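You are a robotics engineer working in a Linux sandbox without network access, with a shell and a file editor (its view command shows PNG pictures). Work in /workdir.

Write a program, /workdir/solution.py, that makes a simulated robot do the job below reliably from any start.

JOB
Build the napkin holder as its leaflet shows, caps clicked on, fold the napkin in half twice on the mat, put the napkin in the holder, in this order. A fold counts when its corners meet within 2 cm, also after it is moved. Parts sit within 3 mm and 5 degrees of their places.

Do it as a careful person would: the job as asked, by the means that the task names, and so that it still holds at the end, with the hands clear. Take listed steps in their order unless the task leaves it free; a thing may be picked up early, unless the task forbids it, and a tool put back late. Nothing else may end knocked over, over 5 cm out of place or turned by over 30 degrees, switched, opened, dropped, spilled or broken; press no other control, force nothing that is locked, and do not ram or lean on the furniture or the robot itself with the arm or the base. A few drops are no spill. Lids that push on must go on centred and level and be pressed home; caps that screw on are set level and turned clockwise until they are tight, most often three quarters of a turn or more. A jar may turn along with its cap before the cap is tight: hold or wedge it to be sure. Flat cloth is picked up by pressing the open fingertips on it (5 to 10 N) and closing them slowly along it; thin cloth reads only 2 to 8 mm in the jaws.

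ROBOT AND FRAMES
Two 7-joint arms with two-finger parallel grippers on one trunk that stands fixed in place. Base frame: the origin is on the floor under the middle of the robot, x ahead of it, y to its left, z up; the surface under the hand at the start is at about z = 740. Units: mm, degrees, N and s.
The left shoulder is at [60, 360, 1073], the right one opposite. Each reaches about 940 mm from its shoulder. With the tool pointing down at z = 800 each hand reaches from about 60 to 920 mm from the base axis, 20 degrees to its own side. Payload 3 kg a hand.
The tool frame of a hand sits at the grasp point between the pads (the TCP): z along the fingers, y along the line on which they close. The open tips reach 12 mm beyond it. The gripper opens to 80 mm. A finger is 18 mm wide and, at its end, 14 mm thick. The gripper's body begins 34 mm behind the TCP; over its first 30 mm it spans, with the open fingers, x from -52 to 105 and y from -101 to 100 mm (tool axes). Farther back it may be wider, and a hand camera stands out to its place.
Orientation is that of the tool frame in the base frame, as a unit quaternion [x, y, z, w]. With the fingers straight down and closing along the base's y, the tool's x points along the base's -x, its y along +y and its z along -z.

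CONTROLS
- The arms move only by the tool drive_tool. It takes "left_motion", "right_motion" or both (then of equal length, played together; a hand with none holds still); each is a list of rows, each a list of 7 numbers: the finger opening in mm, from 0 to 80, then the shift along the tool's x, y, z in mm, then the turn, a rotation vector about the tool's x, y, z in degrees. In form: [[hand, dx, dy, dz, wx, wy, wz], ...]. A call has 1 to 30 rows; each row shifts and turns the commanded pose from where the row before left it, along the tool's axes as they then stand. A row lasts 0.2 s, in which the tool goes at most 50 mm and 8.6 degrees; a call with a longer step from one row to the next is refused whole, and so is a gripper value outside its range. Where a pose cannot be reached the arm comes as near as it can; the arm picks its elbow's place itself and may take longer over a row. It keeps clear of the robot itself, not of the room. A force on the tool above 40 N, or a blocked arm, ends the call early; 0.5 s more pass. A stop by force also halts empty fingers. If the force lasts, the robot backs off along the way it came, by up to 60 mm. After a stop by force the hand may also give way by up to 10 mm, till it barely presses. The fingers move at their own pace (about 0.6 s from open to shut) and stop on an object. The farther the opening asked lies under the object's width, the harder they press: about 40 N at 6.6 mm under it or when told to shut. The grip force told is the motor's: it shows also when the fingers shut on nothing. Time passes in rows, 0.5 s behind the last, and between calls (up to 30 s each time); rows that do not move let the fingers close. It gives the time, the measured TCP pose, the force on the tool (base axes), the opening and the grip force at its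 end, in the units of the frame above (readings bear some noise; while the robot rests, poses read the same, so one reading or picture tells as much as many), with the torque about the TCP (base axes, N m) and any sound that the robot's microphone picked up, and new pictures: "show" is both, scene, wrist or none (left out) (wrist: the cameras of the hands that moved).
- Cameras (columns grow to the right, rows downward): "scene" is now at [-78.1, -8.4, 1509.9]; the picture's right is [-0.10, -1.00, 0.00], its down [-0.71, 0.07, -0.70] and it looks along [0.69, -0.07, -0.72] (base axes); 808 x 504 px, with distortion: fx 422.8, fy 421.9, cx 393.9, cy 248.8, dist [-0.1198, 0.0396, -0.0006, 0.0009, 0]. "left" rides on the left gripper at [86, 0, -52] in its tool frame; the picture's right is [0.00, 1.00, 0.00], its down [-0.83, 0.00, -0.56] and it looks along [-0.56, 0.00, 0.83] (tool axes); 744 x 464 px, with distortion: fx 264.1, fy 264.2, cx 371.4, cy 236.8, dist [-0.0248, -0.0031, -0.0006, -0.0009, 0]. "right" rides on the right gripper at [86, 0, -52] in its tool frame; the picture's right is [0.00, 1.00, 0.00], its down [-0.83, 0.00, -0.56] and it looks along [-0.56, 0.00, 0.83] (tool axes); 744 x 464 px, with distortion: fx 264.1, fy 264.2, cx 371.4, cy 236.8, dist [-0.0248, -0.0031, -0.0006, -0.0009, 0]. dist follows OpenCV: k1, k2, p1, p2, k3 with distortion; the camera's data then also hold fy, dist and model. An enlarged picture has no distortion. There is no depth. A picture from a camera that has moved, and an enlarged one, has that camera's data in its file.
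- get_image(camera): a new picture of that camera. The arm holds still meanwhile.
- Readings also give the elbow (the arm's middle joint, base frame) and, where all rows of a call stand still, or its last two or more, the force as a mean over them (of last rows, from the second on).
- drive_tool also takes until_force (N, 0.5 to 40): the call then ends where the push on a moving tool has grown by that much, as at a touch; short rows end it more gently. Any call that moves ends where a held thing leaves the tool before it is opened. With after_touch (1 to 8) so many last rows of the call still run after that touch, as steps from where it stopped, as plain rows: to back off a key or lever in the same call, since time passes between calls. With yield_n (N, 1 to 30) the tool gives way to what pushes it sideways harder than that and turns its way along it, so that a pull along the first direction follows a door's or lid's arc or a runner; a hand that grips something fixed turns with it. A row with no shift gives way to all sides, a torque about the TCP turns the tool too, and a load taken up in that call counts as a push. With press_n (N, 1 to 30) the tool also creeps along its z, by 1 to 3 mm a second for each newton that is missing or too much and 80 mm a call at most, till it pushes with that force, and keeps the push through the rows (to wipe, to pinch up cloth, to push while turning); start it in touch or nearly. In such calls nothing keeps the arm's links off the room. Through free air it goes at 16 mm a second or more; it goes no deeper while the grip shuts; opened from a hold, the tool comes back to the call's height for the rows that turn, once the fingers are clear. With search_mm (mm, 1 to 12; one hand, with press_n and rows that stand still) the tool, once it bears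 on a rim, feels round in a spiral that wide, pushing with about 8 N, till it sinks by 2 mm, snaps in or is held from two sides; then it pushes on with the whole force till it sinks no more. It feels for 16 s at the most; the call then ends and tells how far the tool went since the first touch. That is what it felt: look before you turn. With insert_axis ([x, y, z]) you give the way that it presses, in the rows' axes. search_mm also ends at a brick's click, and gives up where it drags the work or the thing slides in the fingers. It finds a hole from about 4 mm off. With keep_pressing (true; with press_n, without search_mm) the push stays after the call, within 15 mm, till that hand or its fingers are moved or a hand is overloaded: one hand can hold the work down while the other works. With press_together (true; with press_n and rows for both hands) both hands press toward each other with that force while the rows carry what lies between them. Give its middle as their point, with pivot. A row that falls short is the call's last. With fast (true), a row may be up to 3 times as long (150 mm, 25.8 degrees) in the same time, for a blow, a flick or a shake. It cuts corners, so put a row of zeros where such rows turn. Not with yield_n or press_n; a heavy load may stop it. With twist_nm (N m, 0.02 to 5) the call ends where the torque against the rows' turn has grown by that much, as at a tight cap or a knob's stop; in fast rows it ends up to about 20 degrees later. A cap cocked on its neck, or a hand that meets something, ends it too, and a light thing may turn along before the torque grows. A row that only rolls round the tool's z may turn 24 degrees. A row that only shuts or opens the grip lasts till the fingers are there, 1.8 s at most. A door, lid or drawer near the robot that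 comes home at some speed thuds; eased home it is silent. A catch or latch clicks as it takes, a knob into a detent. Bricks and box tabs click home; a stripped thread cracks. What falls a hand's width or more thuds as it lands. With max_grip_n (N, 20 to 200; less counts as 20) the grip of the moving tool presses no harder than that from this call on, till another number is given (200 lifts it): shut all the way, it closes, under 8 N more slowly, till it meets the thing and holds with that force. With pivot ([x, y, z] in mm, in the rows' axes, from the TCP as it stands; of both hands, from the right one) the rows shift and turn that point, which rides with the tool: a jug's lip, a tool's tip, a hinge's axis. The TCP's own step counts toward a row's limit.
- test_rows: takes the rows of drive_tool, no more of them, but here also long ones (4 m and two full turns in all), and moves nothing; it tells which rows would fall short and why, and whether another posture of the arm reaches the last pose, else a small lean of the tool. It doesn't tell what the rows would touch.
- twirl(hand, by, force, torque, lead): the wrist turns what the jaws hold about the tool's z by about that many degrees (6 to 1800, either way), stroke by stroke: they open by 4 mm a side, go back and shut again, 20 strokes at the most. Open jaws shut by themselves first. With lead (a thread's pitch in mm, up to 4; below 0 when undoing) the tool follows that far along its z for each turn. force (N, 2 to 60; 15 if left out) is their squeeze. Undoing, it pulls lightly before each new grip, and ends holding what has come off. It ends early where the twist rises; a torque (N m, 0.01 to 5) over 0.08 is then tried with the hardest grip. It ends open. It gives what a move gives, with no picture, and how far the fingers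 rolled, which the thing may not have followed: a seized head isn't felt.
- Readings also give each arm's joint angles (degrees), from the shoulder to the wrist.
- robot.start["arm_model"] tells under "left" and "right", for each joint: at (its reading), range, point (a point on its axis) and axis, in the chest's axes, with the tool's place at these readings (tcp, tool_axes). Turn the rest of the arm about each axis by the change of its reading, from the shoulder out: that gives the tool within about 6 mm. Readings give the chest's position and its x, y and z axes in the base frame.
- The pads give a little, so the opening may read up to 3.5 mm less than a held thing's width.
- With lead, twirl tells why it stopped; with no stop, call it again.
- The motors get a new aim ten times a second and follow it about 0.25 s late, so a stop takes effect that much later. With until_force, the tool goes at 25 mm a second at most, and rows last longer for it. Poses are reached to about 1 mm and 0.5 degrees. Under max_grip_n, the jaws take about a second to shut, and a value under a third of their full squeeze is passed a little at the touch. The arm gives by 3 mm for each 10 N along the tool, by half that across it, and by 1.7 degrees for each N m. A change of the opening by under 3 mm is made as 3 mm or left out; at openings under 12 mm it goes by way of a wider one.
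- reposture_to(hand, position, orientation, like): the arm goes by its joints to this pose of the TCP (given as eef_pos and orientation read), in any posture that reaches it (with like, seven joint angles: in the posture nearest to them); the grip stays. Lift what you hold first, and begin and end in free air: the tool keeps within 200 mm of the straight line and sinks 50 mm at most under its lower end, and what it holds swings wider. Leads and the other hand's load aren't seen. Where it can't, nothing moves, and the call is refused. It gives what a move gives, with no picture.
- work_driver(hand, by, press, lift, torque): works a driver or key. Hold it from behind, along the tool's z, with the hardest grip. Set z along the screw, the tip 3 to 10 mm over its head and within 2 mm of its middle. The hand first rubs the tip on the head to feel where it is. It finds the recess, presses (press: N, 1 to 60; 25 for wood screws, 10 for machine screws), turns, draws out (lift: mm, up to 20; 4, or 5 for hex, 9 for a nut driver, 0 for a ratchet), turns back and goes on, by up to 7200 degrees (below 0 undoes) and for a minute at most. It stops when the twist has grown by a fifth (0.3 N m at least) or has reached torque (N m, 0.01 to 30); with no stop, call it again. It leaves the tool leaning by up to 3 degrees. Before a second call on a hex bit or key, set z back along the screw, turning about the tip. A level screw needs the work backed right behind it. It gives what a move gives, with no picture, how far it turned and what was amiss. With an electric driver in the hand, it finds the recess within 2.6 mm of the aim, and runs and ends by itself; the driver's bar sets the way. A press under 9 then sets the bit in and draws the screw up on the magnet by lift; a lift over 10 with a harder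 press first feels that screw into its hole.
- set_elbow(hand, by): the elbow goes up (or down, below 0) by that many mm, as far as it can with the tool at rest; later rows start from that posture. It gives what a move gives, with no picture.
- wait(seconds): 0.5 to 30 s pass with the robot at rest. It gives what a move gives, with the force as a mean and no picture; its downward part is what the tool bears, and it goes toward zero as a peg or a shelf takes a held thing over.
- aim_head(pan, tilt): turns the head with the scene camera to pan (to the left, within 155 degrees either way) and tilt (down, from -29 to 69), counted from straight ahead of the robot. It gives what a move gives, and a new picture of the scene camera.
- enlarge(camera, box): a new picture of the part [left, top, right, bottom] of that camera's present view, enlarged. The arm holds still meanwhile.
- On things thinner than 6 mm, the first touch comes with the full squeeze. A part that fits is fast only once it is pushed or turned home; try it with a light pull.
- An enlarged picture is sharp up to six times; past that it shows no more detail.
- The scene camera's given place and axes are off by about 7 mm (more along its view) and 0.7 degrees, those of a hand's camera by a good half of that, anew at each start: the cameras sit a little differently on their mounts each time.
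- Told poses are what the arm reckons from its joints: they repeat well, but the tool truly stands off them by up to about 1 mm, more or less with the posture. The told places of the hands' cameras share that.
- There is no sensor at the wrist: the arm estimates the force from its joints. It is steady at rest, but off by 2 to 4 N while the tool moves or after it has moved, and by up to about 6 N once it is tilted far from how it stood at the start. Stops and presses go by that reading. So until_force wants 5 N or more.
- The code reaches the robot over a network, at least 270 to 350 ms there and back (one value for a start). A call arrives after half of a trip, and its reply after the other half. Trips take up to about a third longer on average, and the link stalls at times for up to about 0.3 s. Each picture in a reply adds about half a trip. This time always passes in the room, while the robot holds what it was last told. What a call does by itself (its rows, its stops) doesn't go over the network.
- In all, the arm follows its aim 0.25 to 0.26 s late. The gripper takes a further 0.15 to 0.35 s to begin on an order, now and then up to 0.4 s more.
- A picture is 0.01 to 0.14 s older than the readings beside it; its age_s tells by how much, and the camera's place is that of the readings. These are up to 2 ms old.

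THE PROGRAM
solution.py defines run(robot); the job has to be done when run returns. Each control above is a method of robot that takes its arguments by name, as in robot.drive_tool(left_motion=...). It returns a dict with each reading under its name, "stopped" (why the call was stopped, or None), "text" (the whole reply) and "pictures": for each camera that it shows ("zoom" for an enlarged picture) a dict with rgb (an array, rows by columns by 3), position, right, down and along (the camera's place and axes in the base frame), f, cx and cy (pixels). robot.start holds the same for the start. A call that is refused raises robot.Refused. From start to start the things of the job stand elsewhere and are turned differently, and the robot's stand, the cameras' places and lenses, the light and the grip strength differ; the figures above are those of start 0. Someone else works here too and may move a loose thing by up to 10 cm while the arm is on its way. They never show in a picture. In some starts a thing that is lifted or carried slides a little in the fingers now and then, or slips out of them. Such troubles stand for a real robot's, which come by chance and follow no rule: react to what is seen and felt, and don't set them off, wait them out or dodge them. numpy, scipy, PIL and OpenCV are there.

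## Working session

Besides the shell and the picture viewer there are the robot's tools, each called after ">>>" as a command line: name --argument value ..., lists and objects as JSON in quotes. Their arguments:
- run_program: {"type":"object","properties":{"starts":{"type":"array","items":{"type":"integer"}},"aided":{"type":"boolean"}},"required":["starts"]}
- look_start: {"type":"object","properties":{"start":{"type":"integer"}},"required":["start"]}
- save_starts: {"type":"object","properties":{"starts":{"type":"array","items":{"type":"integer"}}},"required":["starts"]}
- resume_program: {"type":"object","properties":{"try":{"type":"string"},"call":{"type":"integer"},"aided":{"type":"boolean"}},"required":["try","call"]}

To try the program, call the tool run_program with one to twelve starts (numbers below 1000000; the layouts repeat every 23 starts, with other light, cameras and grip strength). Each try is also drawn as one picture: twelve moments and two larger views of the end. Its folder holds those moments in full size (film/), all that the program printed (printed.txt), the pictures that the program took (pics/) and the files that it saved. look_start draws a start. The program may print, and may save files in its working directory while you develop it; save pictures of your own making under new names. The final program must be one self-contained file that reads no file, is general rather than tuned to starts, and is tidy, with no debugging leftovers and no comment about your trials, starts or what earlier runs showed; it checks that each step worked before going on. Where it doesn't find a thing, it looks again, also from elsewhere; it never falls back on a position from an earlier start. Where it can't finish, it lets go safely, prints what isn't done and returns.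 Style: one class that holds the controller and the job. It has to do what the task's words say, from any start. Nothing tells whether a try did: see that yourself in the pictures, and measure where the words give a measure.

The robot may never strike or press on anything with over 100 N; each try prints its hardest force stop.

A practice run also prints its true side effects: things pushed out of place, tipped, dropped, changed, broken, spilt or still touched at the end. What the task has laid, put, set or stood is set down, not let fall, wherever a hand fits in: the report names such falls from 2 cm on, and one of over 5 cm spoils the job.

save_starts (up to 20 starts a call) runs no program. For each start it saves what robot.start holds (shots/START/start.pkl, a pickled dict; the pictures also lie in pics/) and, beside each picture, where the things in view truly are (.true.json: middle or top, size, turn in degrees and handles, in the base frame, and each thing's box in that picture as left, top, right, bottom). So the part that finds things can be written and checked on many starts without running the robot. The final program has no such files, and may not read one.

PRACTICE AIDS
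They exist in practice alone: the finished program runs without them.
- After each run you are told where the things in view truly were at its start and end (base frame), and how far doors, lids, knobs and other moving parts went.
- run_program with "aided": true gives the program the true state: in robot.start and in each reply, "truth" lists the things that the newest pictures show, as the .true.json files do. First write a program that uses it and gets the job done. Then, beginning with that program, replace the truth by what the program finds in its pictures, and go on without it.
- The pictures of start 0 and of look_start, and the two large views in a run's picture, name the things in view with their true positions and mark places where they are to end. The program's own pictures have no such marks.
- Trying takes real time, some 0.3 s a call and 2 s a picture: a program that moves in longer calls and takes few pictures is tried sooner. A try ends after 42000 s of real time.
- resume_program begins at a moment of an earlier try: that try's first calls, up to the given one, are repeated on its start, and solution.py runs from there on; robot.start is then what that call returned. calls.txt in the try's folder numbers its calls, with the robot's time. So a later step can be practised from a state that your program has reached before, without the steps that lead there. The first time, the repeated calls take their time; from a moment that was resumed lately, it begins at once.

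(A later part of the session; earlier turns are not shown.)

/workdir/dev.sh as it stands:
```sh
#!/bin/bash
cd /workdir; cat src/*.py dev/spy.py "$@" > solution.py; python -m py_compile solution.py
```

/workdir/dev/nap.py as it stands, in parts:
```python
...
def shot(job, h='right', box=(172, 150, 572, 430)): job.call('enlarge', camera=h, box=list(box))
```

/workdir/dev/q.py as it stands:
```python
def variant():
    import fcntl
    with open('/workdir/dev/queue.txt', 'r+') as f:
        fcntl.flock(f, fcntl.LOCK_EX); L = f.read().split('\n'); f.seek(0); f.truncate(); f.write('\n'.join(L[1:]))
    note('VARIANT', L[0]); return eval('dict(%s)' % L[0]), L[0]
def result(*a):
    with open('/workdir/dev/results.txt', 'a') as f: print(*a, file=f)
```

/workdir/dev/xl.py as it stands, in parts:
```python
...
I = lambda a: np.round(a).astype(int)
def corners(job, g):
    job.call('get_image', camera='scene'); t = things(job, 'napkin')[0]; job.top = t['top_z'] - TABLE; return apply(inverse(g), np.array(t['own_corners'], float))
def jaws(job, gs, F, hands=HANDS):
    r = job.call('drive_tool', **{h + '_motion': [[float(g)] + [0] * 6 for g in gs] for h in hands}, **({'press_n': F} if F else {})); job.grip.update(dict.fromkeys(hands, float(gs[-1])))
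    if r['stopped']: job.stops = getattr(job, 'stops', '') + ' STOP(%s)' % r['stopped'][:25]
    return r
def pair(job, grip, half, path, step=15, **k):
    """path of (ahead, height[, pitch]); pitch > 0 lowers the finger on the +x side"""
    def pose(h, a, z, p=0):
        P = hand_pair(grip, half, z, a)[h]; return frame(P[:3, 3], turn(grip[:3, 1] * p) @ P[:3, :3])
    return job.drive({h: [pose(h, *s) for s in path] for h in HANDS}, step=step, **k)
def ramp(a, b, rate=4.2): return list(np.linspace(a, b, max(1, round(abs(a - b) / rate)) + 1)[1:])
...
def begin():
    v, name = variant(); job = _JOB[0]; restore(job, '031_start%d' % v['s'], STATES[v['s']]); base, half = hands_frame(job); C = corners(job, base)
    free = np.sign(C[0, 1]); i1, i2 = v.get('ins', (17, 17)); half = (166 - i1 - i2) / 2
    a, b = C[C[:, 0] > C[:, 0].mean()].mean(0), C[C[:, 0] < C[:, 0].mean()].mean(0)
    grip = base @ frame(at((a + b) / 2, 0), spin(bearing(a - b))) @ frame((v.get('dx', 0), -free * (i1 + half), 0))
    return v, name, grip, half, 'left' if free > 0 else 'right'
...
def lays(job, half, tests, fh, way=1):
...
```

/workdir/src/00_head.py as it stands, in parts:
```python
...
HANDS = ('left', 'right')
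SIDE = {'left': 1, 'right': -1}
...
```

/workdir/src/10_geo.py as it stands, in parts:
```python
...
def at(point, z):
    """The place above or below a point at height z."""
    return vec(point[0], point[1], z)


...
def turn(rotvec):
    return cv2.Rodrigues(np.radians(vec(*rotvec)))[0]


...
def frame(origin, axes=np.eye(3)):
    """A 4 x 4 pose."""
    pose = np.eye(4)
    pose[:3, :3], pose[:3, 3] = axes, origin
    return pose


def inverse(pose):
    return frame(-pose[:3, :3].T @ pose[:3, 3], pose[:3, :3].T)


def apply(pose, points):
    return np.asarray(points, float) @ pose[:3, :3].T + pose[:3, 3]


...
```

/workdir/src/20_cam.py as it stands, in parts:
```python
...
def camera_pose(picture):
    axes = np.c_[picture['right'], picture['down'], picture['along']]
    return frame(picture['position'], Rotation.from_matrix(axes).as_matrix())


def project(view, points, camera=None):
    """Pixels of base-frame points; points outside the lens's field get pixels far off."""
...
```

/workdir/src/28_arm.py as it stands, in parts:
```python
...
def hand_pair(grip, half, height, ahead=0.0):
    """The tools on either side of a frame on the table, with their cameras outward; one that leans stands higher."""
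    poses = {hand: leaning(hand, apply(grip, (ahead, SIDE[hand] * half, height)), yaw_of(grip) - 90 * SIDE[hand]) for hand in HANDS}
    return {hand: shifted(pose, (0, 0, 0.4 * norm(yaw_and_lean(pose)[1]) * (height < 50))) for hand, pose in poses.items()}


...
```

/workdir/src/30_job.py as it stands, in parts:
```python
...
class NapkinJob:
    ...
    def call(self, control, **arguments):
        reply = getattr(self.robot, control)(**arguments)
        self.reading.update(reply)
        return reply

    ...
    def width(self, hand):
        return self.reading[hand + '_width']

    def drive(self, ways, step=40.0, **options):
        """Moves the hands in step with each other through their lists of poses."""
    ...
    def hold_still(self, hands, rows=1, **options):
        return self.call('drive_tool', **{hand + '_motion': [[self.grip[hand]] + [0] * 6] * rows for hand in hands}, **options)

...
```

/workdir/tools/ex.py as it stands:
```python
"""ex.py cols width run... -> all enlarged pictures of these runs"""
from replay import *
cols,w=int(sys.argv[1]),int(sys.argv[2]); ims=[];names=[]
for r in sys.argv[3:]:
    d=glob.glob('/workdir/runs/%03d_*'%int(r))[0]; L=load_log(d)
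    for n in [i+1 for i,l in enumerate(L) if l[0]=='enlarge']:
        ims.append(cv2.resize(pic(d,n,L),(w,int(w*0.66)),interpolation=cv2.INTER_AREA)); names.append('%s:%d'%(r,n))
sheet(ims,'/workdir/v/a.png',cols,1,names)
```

View /workdir/v/a.png

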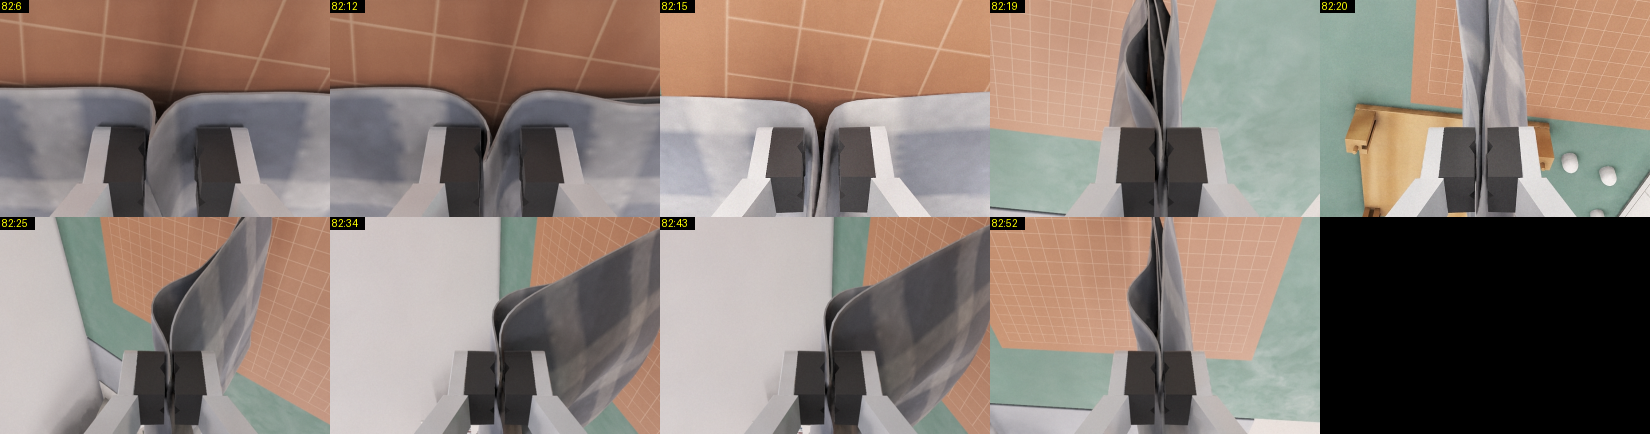

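```bash
cd /workdir && cat >> dev/xl.py <<'E'
def one(job, hands, grip, half, z, p=0.2, step=5):
    def pose(h):
        P = hand_pair(grip, half, z, 0)[h]; return frame(P[:3, 3], turn(grip[:3, 1] * p) @ P[:3, :3])
    job.drive({h: [pose(h)] for h in hands}, step=step)
E
cat > dev/x15.py <<'E'
def main(job):
    v, name, grip, half, fh = begin(); F = v.get('F', 7); job.grip = dict.fromkeys(HANDS, 42.0); out = [name, '|']
    ch = 'left' if fh == 'right' else 'right'; shot = lambda h=fh: job.call('enlarge', camera=h, box=[252, 230, 492, 388]); who = {'F': [fh], 'C': [ch], 'B': list(HANDS)}
    pair(job, grip, half, [(0, 35), (0, 19)], 25); C = corners(job, grip)
    for k, (w, op, gap) in enumerate(v['st']):
        hs = who[w]
        if op is None: one(job, hs, grip, half, 14 + gap); continue
        if op == 0: jaws(job, [gap] * 3, 0, hs); continue
        one(job, hs, grip, half, 19); jaws(job, [op] * 3, 0, hs); one(job, hs, grip, half, 16)
        r = jaws(job, [op] * 5 + ramp(op, gap) + [gap], F, hs)
        if r['stopped']: jaws(job, [gap] * 3, F, hs)
        shot(hs[0] if w != 'B' else fh); out += [w + '%d' % gap, I(np.abs(C[:, 0]) - np.abs(corners(job, grip)[:, 0]))]
    jaws(job, [v.get('c', 0)] * 2, 0); pair(job, grip, half, [(0, 110), (0, 230)]); job.hold_still(HANDS, 3); shot(ch)
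    result(*out, getattr(job, 'stops', '')); lays(job, half, v.get('t', [(0, 'long')]), fh)
E
./dev.sh dev/nap.py dev/q.py dev/xl.py dev/x15.py; : > dev/results.txt; cat > dev/queue.txt <<'E'
s=70,dx=2,st=[('B',42,6),('B',44,0)]
s=70,dx=2,st=[('B',42,8),('F',46,0),('C',46,0)]
s=70,dx=2,st=[('C',42,0),('F',68,0),('C',46,0)]
E
```

```text
(no output)
```

>>> resume_program --try "031_start70" --call 65 --aided true

```text
start 70: the program ran to its end; ended at 229 s after 28 calls; force stops 0; side effects: plaid napkin is still touched; picture: runs/083_start70/film.png
truly, at the start (base frame, mm): holder middle [623.0, 5.0, 768.0], turned -85.0 degrees; snowflake panel middle [591.0, -191.0, 764.0], turned -7.0 degrees; lettered panel middle [587.0, -227.0, 764.0], turned -7.0 degrees; snowflake panel middle [582.0, -263.0, 764.0], turned -7.0 degrees; lettered panel middle [578.0, -299.0, 764.0], turned -7.0 degrees; snow cap middle [791.0, -140.0, 750.0], turned -171.0 degrees; snow cap middle [801.0, 12.0, 750.0], turned -178.0 degrees; snow cap middle [788.0, -36.0, 750.0], turned -100.0 degrees; snow cap middle [792.0, -245.0, 750.0], turned 100.0 degrees; napkin middle [692.0, 365.0, 741.0], its own corners [[490.0, 489.0, 741.0], [567.0, 164.0, 741.0], [893.0, 248.0, 741.0], [818.0, 558.0, 741.0]], 98% lying open; mat top [710.0, 360.0, 740.0], turned 90.0 degrees; holder top [623.0, 5.0, 748.0], turned 95.0 degrees; panel rest middle [584.0, -245.0, 748.0], turned -97.0 degrees; long snowflake arm middle [585.0, -372.0, 746.0], turned -3.0 degrees; long snowflake arm middle [585.0, -438.0, 746.0], turned 1.0 degrees; long snowflake arm middle [735.0, -372.0, 746.0], turned 3.0 degrees
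truly, at the end (base frame, mm): holder middle [623.0, 5.0, 768.0], turned -85.0 degrees; snowflake panel middle [591.0, -191.0, 764.0], turned -7.0 degrees; lettered panel middle [587.0, -227.0, 764.0], turned -7.0 degrees; snowflake panel middle [582.0, -263.0, 764.0], turned -7.0 degrees; lettered panel middle [578.0, -299.0, 764.0], turned -7.0 degrees; snow cap middle [801.0, 12.0, 750.0], turned -178.0 degrees; snow cap middle [788.0, -36.0, 750.0], turned -100.0 degrees; snow cap middle [792.0, -245.0, 750.0], turned 100.0 degrees; napkin middle [515.0, 233.0, 744.0], its own corners [[600.0, 144.0, 741.0], [594.0, 169.0, 741.0], [581.0, 161.0, 741.0], [593.0, 145.0, 742.0]], 26% lying open; mat top [710.0, 360.0, 740.0], turned 90.0 degrees; holder top [623.0, 5.0, 748.0], turned 95.0 degrees; panel rest middle [584.0, -245.0, 748.0], turned -97.0 degrees
calls 28 time 228
```

>>> resume_program --try "031_start70" --call 65 --aided true

```text
start 70: the program ran to its end; ended at 237 s after 35 calls; force stops 0; side effects: plaid napkin is still touched; picture: runs/084_start70/film.png
truly, at the start (base frame, mm): holder middle [623.0, 5.0, 768.0], turned -85.0 degrees; snowflake panel middle [591.0, -191.0, 764.0], turned -7.0 degrees; lettered panel middle [587.0, -227.0, 764.0], turned -7.0 degrees; snowflake panel middle [582.0, -263.0, 764.0], turned -7.0 degrees; lettered panel middle [578.0, -299.0, 764.0], turned -7.0 degrees; snow cap middle [791.0, -140.0, 750.0], turned -171.0 degrees; snow cap middle [801.0, 12.0, 750.0], turned -178.0 degrees; snow cap middle [788.0, -36.0, 750.0], turned -100.0 degrees; snow cap middle [792.0, -245.0, 750.0], turned 100.0 degrees; napkin middle [692.0, 365.0, 741.0], its own corners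 [[490.0, 489.0, 741.0], [567.0, 164.0, 741.0], [893.0, 248.0, 741.0], [818.0, 558.0, 741.0]], 98% lying open; mat top [710.0, 360.0, 740.0], turned 90.0 degrees; holder top [623.0, 5.0, 748.0], turned 95.0 degrees; panel rest middle [584.0, -245.0, 748.0], turned -97.0 degrees; long snowflake arm middle [585.0, -372.0, 746.0], turned -3.0 degrees; long snowflake arm middle [585.0, -438.0, 746.0], turned 1.0 degrees; long snowflake arm middle [735.0, -372.0, 746.0], turned 3.0 degrees
truly, at the end (base frame, mm): holder middle [623.0, 5.0, 768.0], turned -85.0 degrees; snowflake panel middle [591.0, -191.0, 764.0], turned -7.0 degrees; lettered panel middle [587.0, -227.0, 764.0], turned -7.0 degrees; snowflake panel middle [582.0, -263.0, 764.0], turned -7.0 degrees; lettered panel middle [578.0, -299.0, 764.0], turned -7.0 degrees; snow cap middle [801.0, 12.0, 750.0], turned -178.0 degrees; snow cap middle [788.0, -36.0, 750.0], turned -100.0 degrees; snow cap middle [792.0, -245.0, 750.0], turned 100.0 degrees; napkin middle [517.0, 251.0, 747.0], its own corners [[628.0, 249.0, 745.0], [628.0, 227.0, 743.0], [591.0, 172.0, 741.0], [594.0, 170.0, 742.0]], 26% lying open; mat top [710.0, 360.0, 740.0], turned 90.0 degrees; holder top [623.0, 5.0, 748.0], turned 95.0 degrees; panel rest middle [584.0, -245.0, 748.0], turned -97.0 degrees
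calls 35 time 237
```

>>> resume_program --try "031_start70" --call 65 --aided true

```text
start 70: the program ran to its end; ended at 234 s after 33 calls; force stops 0; side effects: plaid napkin is still touched; picture: runs/085_start70/film.png
truly, at the start (base frame, mm): holder middle [623.0, 5.0, 768.0], turned -85.0 degrees; snowflake panel middle [591.0, -191.0, 764.0], turned -7.0 degrees; lettered panel middle [587.0, -227.0, 764.0], turned -7.0 degrees; snowflake panel middle [582.0, -263.0, 764.0], turned -7.0 degrees; lettered panel middle [578.0, -299.0, 764.0], turned -7.0 degrees; snow cap middle [791.0, -140.0, 750.0], turned -171.0 degrees; snow cap middle [801.0, 12.0, 750.0], turned -178.0 degrees; snow cap middle [788.0, -36.0, 750.0], turned -100.0 degrees; snow cap middle [792.0, -245.0, 750.0], turned 100.0 degrees; napkin middle [692.0, 365.0, 741.0], its own corners [[490.0, 489.0, 741.0], [567.0, 164.0, 741.0], [893.0, 248.0, 741.0], [818.0, 558.0, 741.0]], 98% lying open; mat top [710.0, 360.0, 740.0], turned 90.0 degrees; holder top [623.0, 5.0, 748.0], turned 95.0 degrees; panel rest middle [584.0, -245.0, 748.0], turned -97.0 degrees; long snowflake arm middle [585.0, -372.0, 746.0], turned -3.0 degrees; long snowflake arm middle [585.0, -438.0, 746.0], turned 1.0 degrees; long snowflake arm middle [735.0, -372.0, 746.0], turned 3.0 degrees
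truly, at the end (base frame, mm): holder middle [623.0, 5.0, 768.0], turned -85.0 degrees; snowflake panel middle [591.0, -191.0, 764.0], turned -7.0 degrees; lettered panel middle [587.0, -227.0, 764.0], turned -7.0 degrees; snowflake panel middle [582.0, -263.0, 764.0], turned -7.0 degrees; lettered panel middle [578.0, -299.0, 764.0], turned -7.0 degrees; snow cap middle [801.0, 12.0, 750.0], turned -178.0 degrees; snow cap middle [788.0, -36.0, 750.0], turned -100.0 degrees; snow cap middle [792.0, -245.0, 750.0], turned 100.0 degrees; napkin middle [504.0, 233.0, 746.0], its own corners [[600.0, 168.0, 741.0], [561.0, 142.0, 741.0], [557.0, 140.0, 741.0], [582.0, 162.0, 743.0]], 25% lying open; mat top [710.0, 360.0, 740.0], turned 90.0 degrees; holder top [623.0, 5.0, 748.0], turned 95.0 degrees; panel rest middle [584.0, -245.0, 748.0], turned -97.0 degrees
calls 33 time 233
```

```bash
cd /workdir; cat dev/results.txt; cd tools; python ex.py 5 330 83 84 85
```

```text
s=70,dx=2,st=[('B',42,6),('B',44,0)] | B6 [16 19 20 17] B0 [16 25 23 16]  STOP(stopped in row 14 (right )
    0 long H [165 165 160 154] lay [150 144 131 143] [-91 -66 -74 -90] e25 w 2.5 2.5
s=70,dx=2,st=[('B',42,8),('F',46,0),('C',46,0)] | B8 [13 12 18 16] F0 [10 14 19 13] C0 [11 13 20 14]  STOP(stopped in row 15 (right )
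    0 long H [187 193 162 158] lay [178 178 141 144] [ 14  -8 -63 -65] e86 w 2.9 2.0
s=70,dx=2,st=[('C',42,0),('F',68,0),('C',46,0)] | C0 [0 1 3 0] F0 [30 40 41 33] C0 [29 37 38 32] 
    0 long H [163 140 140 136] lay [150 111 107 132] [-67 -93 -95 -73] e51 w 2.5 2.9
```

View /workdir/v/a.png

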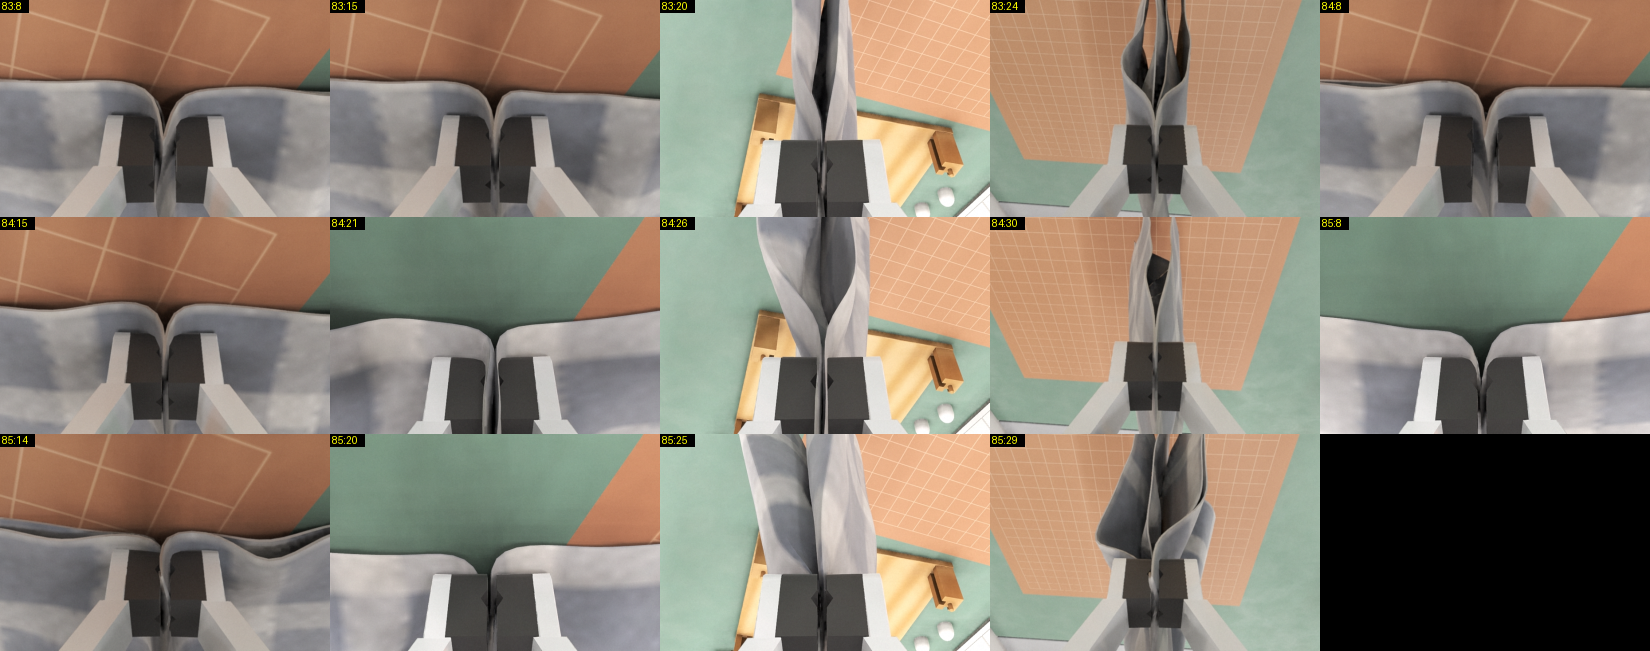

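```bash
cd /workdir; ./dev.sh dev/nap.py dev/q.py dev/xl.py dev/x15.py; : > dev/results.txt; cat > dev/queue.txt <<'E'
s=70,dx=2,ins=(8,17),st=[('B',40,0)]
s=70,dx=2,ins=(25,8),st=[('B',40,0)]
s=83,dx=2,ins=(8,17),st=[('B',40,0)]
s=83,dx=2,ins=(8,28),st=[('B',40,3)],c=3
E
```

```text
(no output)
```

>>> resume_program --try "031_start70" --call 65 --aided true

```text
start 70: the program ran to its end; ended at 213 s after 22 calls; force stops 0; side effects: plaid napkin is still touched; picture: runs/086_start70/film.png
truly, at the start (base frame, mm): holder middle [623.0, 5.0, 768.0], turned -85.0 degrees; snowflake panel middle [591.0, -191.0, 764.0], turned -7.0 degrees; lettered panel middle [587.0, -227.0, 764.0], turned -7.0 degrees; snowflake panel middle [582.0, -263.0, 764.0], turned -7.0 degrees; lettered panel middle [578.0, -299.0, 764.0], turned -7.0 degrees; snow cap middle [791.0, -140.0, 750.0], turned -171.0 degrees; snow cap middle [801.0, 12.0, 750.0], turned -178.0 degrees; snow cap middle [788.0, -36.0, 750.0], turned -100.0 degrees; snow cap middle [792.0, -245.0, 750.0], turned 100.0 degrees; napkin middle [692.0, 365.0, 741.0], its own corners [[490.0, 489.0, 741.0], [567.0, 164.0, 741.0], [893.0, 248.0, 741.0], [818.0, 558.0, 741.0]], 98% lying open; mat top [710.0, 360.0, 740.0], turned 90.0 degrees; holder top [623.0, 5.0, 748.0], turned 95.0 degrees; panel rest middle [584.0, -245.0, 748.0], turned -97.0 degrees; long snowflake arm middle [585.0, -372.0, 746.0], turned -3.0 degrees; long snowflake arm middle [585.0, -438.0, 746.0], turned 1.0 degrees; long snowflake arm middle [735.0, -372.0, 746.0], turned 3.0 degrees
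truly, at the end (base frame, mm): holder middle [623.0, 5.0, 768.0], turned -85.0 degrees; snowflake panel middle [591.0, -191.0, 764.0], turned -7.0 degrees; lettered panel middle [587.0, -227.0, 764.0], turned -7.0 degrees; snowflake panel middle [582.0, -263.0, 764.0], turned -7.0 degrees; lettered panel middle [578.0, -299.0, 764.0], turned -7.0 degrees; snow cap middle [801.0, 12.0, 750.0], turned -178.0 degrees; snow cap middle [788.0, -36.0, 750.0], turned -100.0 degrees; snow cap middle [792.0, -245.0, 750.0], turned 100.0 degrees; napkin middle [526.0, 257.0, 748.0], its own corners [[617.0, 175.0, 741.0], [553.0, 317.0, 741.0], [595.0, 165.0, 741.0], [595.0, 155.0, 741.0]], 29% lying open; mat top [710.0, 360.0, 740.0], turned 90.0 degrees; holder top [623.0, 5.0, 748.0], turned 95.0 degrees; panel rest middle [584.0, -245.0, 748.0], turned -97.0 degrees
calls 22 time 212
```

>>> resume_program --try "031_start70" --call 65 --aided true

```text
start 70: the program ran to its end; ended at 217 s after 22 calls; force stops 0; side effects: plaid napkin is still touched; picture: runs/087_start70/film.png
truly, at the start (base frame, mm): holder middle [623.0, 5.0, 768.0], turned -85.0 degrees; snowflake panel middle [591.0, -191.0, 764.0], turned -7.0 degrees; lettered panel middle [587.0, -227.0, 764.0], turned -7.0 degrees; snowflake panel middle [582.0, -263.0, 764.0], turned -7.0 degrees; lettered panel middle [578.0, -299.0, 764.0], turned -7.0 degrees; snow cap middle [791.0, -140.0, 750.0], turned -171.0 degrees; snow cap middle [801.0, 12.0, 750.0], turned -178.0 degrees; snow cap middle [788.0, -36.0, 750.0], turned -100.0 degrees; snow cap middle [792.0, -245.0, 750.0], turned 100.0 degrees; napkin middle [692.0, 365.0, 741.0], its own corners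 [[490.0, 489.0, 741.0], [567.0, 164.0, 741.0], [893.0, 248.0, 741.0], [818.0, 558.0, 741.0]], 98% lying open; mat top [710.0, 360.0, 740.0], turned 90.0 degrees; holder top [623.0, 5.0, 748.0], turned 95.0 degrees; panel rest middle [584.0, -245.0, 748.0], turned -97.0 degrees; long snowflake arm middle [585.0, -372.0, 746.0], turned -3.0 degrees; long snowflake arm middle [585.0, -438.0, 746.0], turned 1.0 degrees; long snowflake arm middle [735.0, -372.0, 746.0], turned 3.0 degrees
truly, at the end (base frame, mm): holder middle [623.0, 5.0, 768.0], turned -85.0 degrees; snowflake panel middle [591.0, -191.0, 764.0], turned -7.0 degrees; lettered panel middle [587.0, -227.0, 764.0], turned -7.0 degrees; snowflake panel middle [582.0, -263.0, 764.0], turned -7.0 degrees; lettered panel middle [578.0, -299.0, 764.0], turned -7.0 degrees; snow cap middle [801.0, 12.0, 750.0], turned -178.0 degrees; snow cap middle [788.0, -36.0, 750.0], turned -100.0 degrees; snow cap middle [792.0, -245.0, 750.0], turned 100.0 degrees; napkin middle [522.0, 240.0, 748.0], its own corners [[636.0, 220.0, 741.0], [616.0, 286.0, 741.0], [570.0, 133.0, 741.0], [590.0, 146.0, 741.0]], 26% lying open; mat top [710.0, 360.0, 740.0], turned 90.0 degrees; holder top [623.0, 5.0, 748.0], turned 95.0 degrees; panel rest middle [584.0, -245.0, 748.0], turned -97.0 degrees
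calls 22 time 216
```

>>> resume_program --try "031_start83" --call 62 --aided true

```text
start 83: the program ran to its end; ended at 206 s after 21 calls; force stops 0; side effects: plaid napkin is still touched; picture: runs/088_start83/film.png
truly, at the start (base frame, mm): holder middle [559.0, -82.0, 768.0], turned -89.0 degrees; snowflake panel middle [642.0, -272.0, 764.0], turned -12.0 degrees; lettered panel middle [635.0, -307.0, 764.0], turned -12.0 degrees; snowflake panel middle [627.0, -343.0, 764.0], turned -12.0 degrees; lettered panel middle [620.0, -378.0, 764.0], turned -12.0 degrees; snow cap middle [728.0, -23.0, 750.0], turned -96.0 degrees; snow cap middle [792.0, -44.0, 750.0], turned 73.0 degrees; snow cap middle [817.0, -157.0, 750.0], turned -86.0 degrees; snow cap middle [785.0, -285.0, 750.0], turned -114.0 degrees; napkin middle [763.0, 321.0, 741.0], its own corners [[564.0, 449.0, 741.0], [633.0, 123.0, 741.0], [961.0, 199.0, 741.0], [894.0, 511.0, 741.0]], 98% lying open; mat top [710.0, 260.0, 740.0], turned 90.0 degrees; holder top [559.0, -82.0, 748.0], turned 91.0 degrees; panel rest middle [631.0, -325.0, 748.0], turned -102.0 degrees; long snowflake arm middle [585.0, -472.0, 746.0], turned -3.0 degrees; long snowflake arm middle [585.0, -538.0, 746.0], turned 1.0 degrees; long snowflake arm middle [735.0, -472.0, 746.0], turned 3.0 degrees
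truly, at the end (base frame, mm): holder middle [559.0, -82.0, 768.0], turned -89.0 degrees; snow cap middle [728.0, -23.0, 750.0], turned -96.0 degrees; snow cap middle [792.0, -44.0, 750.0], turned 73.0 degrees; snow cap middle [817.0, -157.0, 750.0], turned -86.0 degrees; napkin middle [517.0, 233.0, 745.0], its own corners [[597.0, 152.0, 741.0], [594.0, 153.0, 741.0], [577.0, 145.0, 741.0], [595.0, 153.0, 743.0]], 24% lying open; mat top [710.0, 260.0, 740.0], turned 90.0 degrees; holder top [559.0, -82.0, 748.0], turned 91.0 degrees
calls 21 time 206
```

>>> resume_program --try "031_start83" --call 62 --aided true

```text
start 83: the program ran to its end; ended at 202 s after 21 calls; force stops 0; side effects: plaid napkin is still touched; picture: runs/089_start83/film.png
truly, at the start (base frame, mm): holder middle [559.0, -82.0, 768.0], turned -89.0 degrees; snowflake panel middle [642.0, -272.0, 764.0], turned -12.0 degrees; lettered panel middle [635.0, -307.0, 764.0], turned -12.0 degrees; snowflake panel middle [627.0, -343.0, 764.0], turned -12.0 degrees; lettered panel middle [620.0, -378.0, 764.0], turned -12.0 degrees; snow cap middle [728.0, -23.0, 750.0], turned -96.0 degrees; snow cap middle [792.0, -44.0, 750.0], turned 73.0 degrees; snow cap middle [817.0, -157.0, 750.0], turned -86.0 degrees; snow cap middle [785.0, -285.0, 750.0], turned -114.0 degrees; napkin middle [763.0, 321.0, 741.0], its own corners [[564.0, 449.0, 741.0], [633.0, 123.0, 741.0], [961.0, 199.0, 741.0], [894.0, 511.0, 741.0]], 98% lying open; mat top [710.0, 260.0, 740.0], turned 90.0 degrees; holder top [559.0, -82.0, 748.0], turned 91.0 degrees; panel rest middle [631.0, -325.0, 748.0], turned -102.0 degrees; long snowflake arm middle [585.0, -472.0, 746.0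], turned -3.0 degrees; long snowflake arm middle [585.0, -538.0, 746.0], turned 1.0 degrees; long snowflake arm middle [735.0, -472.0, 746.0], turned 3.0 degrees
truly, at the end (base frame, mm): holder middle [559.0, -82.0, 768.0], turned -89.0 degrees; snow cap middle [728.0, -23.0, 750.0], turned -96.0 degrees; snow cap middle [792.0, -44.0, 750.0], turned 73.0 degrees; snow cap middle [817.0, -157.0, 750.0], turned -86.0 degrees; napkin middle [539.0, 187.0, 748.0], its own corners [[565.0, 76.0, 741.0], [560.0, 79.0, 741.0], [529.0, 109.0, 740.0], [554.0, 84.0, 742.0]], 25% lying open; mat top [710.0, 260.0, 740.0], turned 90.0 degrees; holder top [559.0, -82.0, 748.0], turned 91.0 degrees
calls 21 time 201
```

```bash
cd /workdir; cat dev/results.txt; cd tools; python ex.py 6 270 86 87 88 89
```

```text
s=70,dx=2,ins=(8,17),st=[('B',40,0)] | B0 [12 18 18 15] 
    0 long H [179 215 164 161] lay [167 103 145 145] [-60  82 -70 -80] e167 w 2.5 2.0
s=70,dx=2,ins=(25,8),st=[('B',40,0)] | B0 [ 5  8 18 15] 
    0 long H [212 210 164 159] lay [186 166 120 140] [ -15   51 -102  -89] e159 w 2.3 2.0
s=83,dx=2,ins=(8,17),st=[('B',40,0)] | B0 [18 20 20 19] 
    0 long H [167 166 154 151] lay [147 144 127 145] [-83 -82 -90 -82] e21 w 3.2 3.2
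s=83,dx=2,ins=(8,28),st=[('B',40,3)],c=3 | B3 [17 18 19 19] 
    0 long H [155 157 156 149] lay [115 110  79 104] [-159 -156 -126 -151] e48 w 3.2 3.5
```

View /workdir/v/a.png

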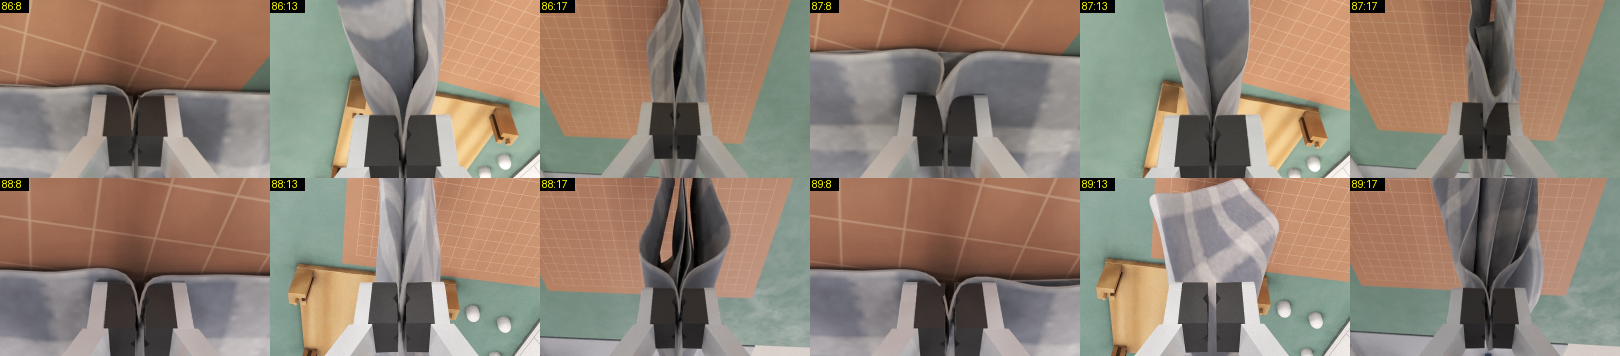

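```bash
cd /workdir; cat > dev/x16.py <<'E'
def main(job):
    v, name, grip, half, fh = begin(); F = 7; op = v['op']; job.grip = dict.fromkeys(HANDS, float(op)); out = [name, '|']
    ch = 'left' if fh == 'right' else 'right'; s = SIDE[ch]
    pair(job, grip, half, [(0, 35), (0, 19)], 25); one(job, HANDS, grip, half, 16)
    jaws(job, [op] * 5 + ramp(op, 12) + [12], F); one(job, HANDS, grip, half, 19); jaws(job, [0] * 3, 0, [ch]); jaws(job, [40] * 3, 0, [fh])
    job.drive({fh: [hand_pair(grip, half, 70)[fh], hand_pair(grip, half + 160, 150)[fh]]}, step=30)
    def C(z, roll, dy=0):
        P = hand_pair(grip, half - dy, z)[ch]; return frame(P[:3, 3], turn(grip[:3, 0] * roll * s) @ P[:3, :3])
    job.drive({fh: [frame(hand_pair(grip, half + 170, 140)[fh][:3, 3], turn(grip[:3, 0] * 50 * s) @ job.pose(fh)[:3, :3])]}, step=30)
    def show():
        Z = corners(job, grip) - apply(inverse(grip), job.pose(ch)[:3, 3]); out.append(I(Z).tolist())
        px = project(dict(job.reading['pictures']['scene'], camera=camera_pose(job.reading['pictures']['scene'])), at(grip[:3, 3], 860)[None])[0]
        job.call('enlarge', camera='scene', box=[int(px[0] - 150), int(px[1] - 100), int(px[0] + 150), int(px[1] + 100)]); job.call('enlarge', camera=fh, box=[122, 60, 622, 390])
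    for z, roll, dy in v['path']:
        job.drive({ch: [C(z, roll, dy)]}, step=10); job.hold_still([ch], 3); show()
    result(*out, job.width(ch))
E
./dev.sh dev/nap.py dev/q.py dev/xl.py dev/x16.py; : > dev/results.txt; cat > dev/queue.txt <<'E'
s=70,dx=2,op=48,ins=(17,25),path=[(70,0,0),(140,0,20),(280,0,40)]
E
```

```text
(no output)
```

>>> resume_program --try "031_start70" --call 65 --aided true

```text
start 70: the program ran to its end; ended at 207 s after 24 calls; force stops 0; side effects: plaid napkin is still touched; picture: runs/090_start70/film.png
truly, at the start (base frame, mm): holder middle [623.0, 5.0, 768.0], turned -85.0 degrees; snowflake panel middle [591.0, -191.0, 764.0], turned -7.0 degrees; lettered panel middle [587.0, -227.0, 764.0], turned -7.0 degrees; snowflake panel middle [582.0, -263.0, 764.0], turned -7.0 degrees; lettered panel middle [578.0, -299.0, 764.0], turned -7.0 degrees; snow cap middle [791.0, -140.0, 750.0], turned -171.0 degrees; snow cap middle [801.0, 12.0, 750.0], turned -178.0 degrees; snow cap middle [788.0, -36.0, 750.0], turned -100.0 degrees; snow cap middle [792.0, -245.0, 750.0], turned 100.0 degrees; napkin middle [692.0, 365.0, 741.0], its own corners [[490.0, 489.0, 741.0], [567.0, 164.0, 741.0], [893.0, 248.0, 741.0], [818.0, 558.0, 741.0]], 98% lying open; mat top [710.0, 360.0, 740.0], turned 90.0 degrees; holder top [623.0, 5.0, 748.0], turned 95.0 degrees; panel rest middle [584.0, -245.0, 748.0], turned -97.0 degrees; long snowflake arm middle [585.0, -372.0, 746.0], turned -3.0 degrees; long snowflake arm middle [585.0, -438.0, 746.0], turned 1.0 degrees; long snowflake arm middle [735.0, -372.0, 746.0], turned 3.0 degrees
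truly, at the end (base frame, mm): holder middle [623.0, 5.0, 768.0], turned -85.0 degrees; snowflake panel middle [591.0, -191.0, 764.0], turned -7.0 degrees; lettered panel middle [587.0, -227.0, 764.0], turned -7.0 degrees; snowflake panel middle [582.0, -263.0, 764.0], turned -7.0 degrees; lettered panel middle [578.0, -299.0, 764.0], turned -7.0 degrees; snow cap middle [791.0, -140.0, 750.0], turned -171.0 degrees; snow cap middle [801.0, 12.0, 750.0], turned -178.0 degrees; snow cap middle [788.0, -36.0, 750.0], turned -100.0 degrees; snow cap middle [792.0, -245.0, 750.0], turned 100.0 degrees; napkin middle [512.0, 274.0, 916.0], its own corners [[548.0, 272.0, 808.0], [541.0, 272.0, 810.0], [536.0, 266.0, 819.0], [544.0, 267.0, 821.0]], 9% lying open; mat top [710.0, 360.0, 740.0], turned 90.0 degrees; holder top [623.0, 5.0, 748.0], turned 95.0 degrees; panel rest middle [584.0, -245.0, 748.0], turned -97.0 degrees; napkin holder leaflet middle [948.0, -42.0, 873.0], turned -90.0 degrees; long snowflake arm middle [585.0, -372.0, 746.0], turned -3.0 degrees
calls 24 time 205
```

```bash
cd /workdir; cat dev/results.txt; cd tools; python ex.py 3 500 90
```

```text
s=70,dx=2,op=48,ins=(17,25),path=[(70,0,0),(140,0,20),(280,0,40)] | [[154, -115, -69], [-153, -117, -69], [-151, -119, -69], [147, -117, -68]] [[110, -60, -140], [-96, -84, -140], [-93, -86, -140], [104, -64, -139]] [[34, -37, -213], [27, -34, -211], [21, -38, -202], [28, -40, -200]] 2.9
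```

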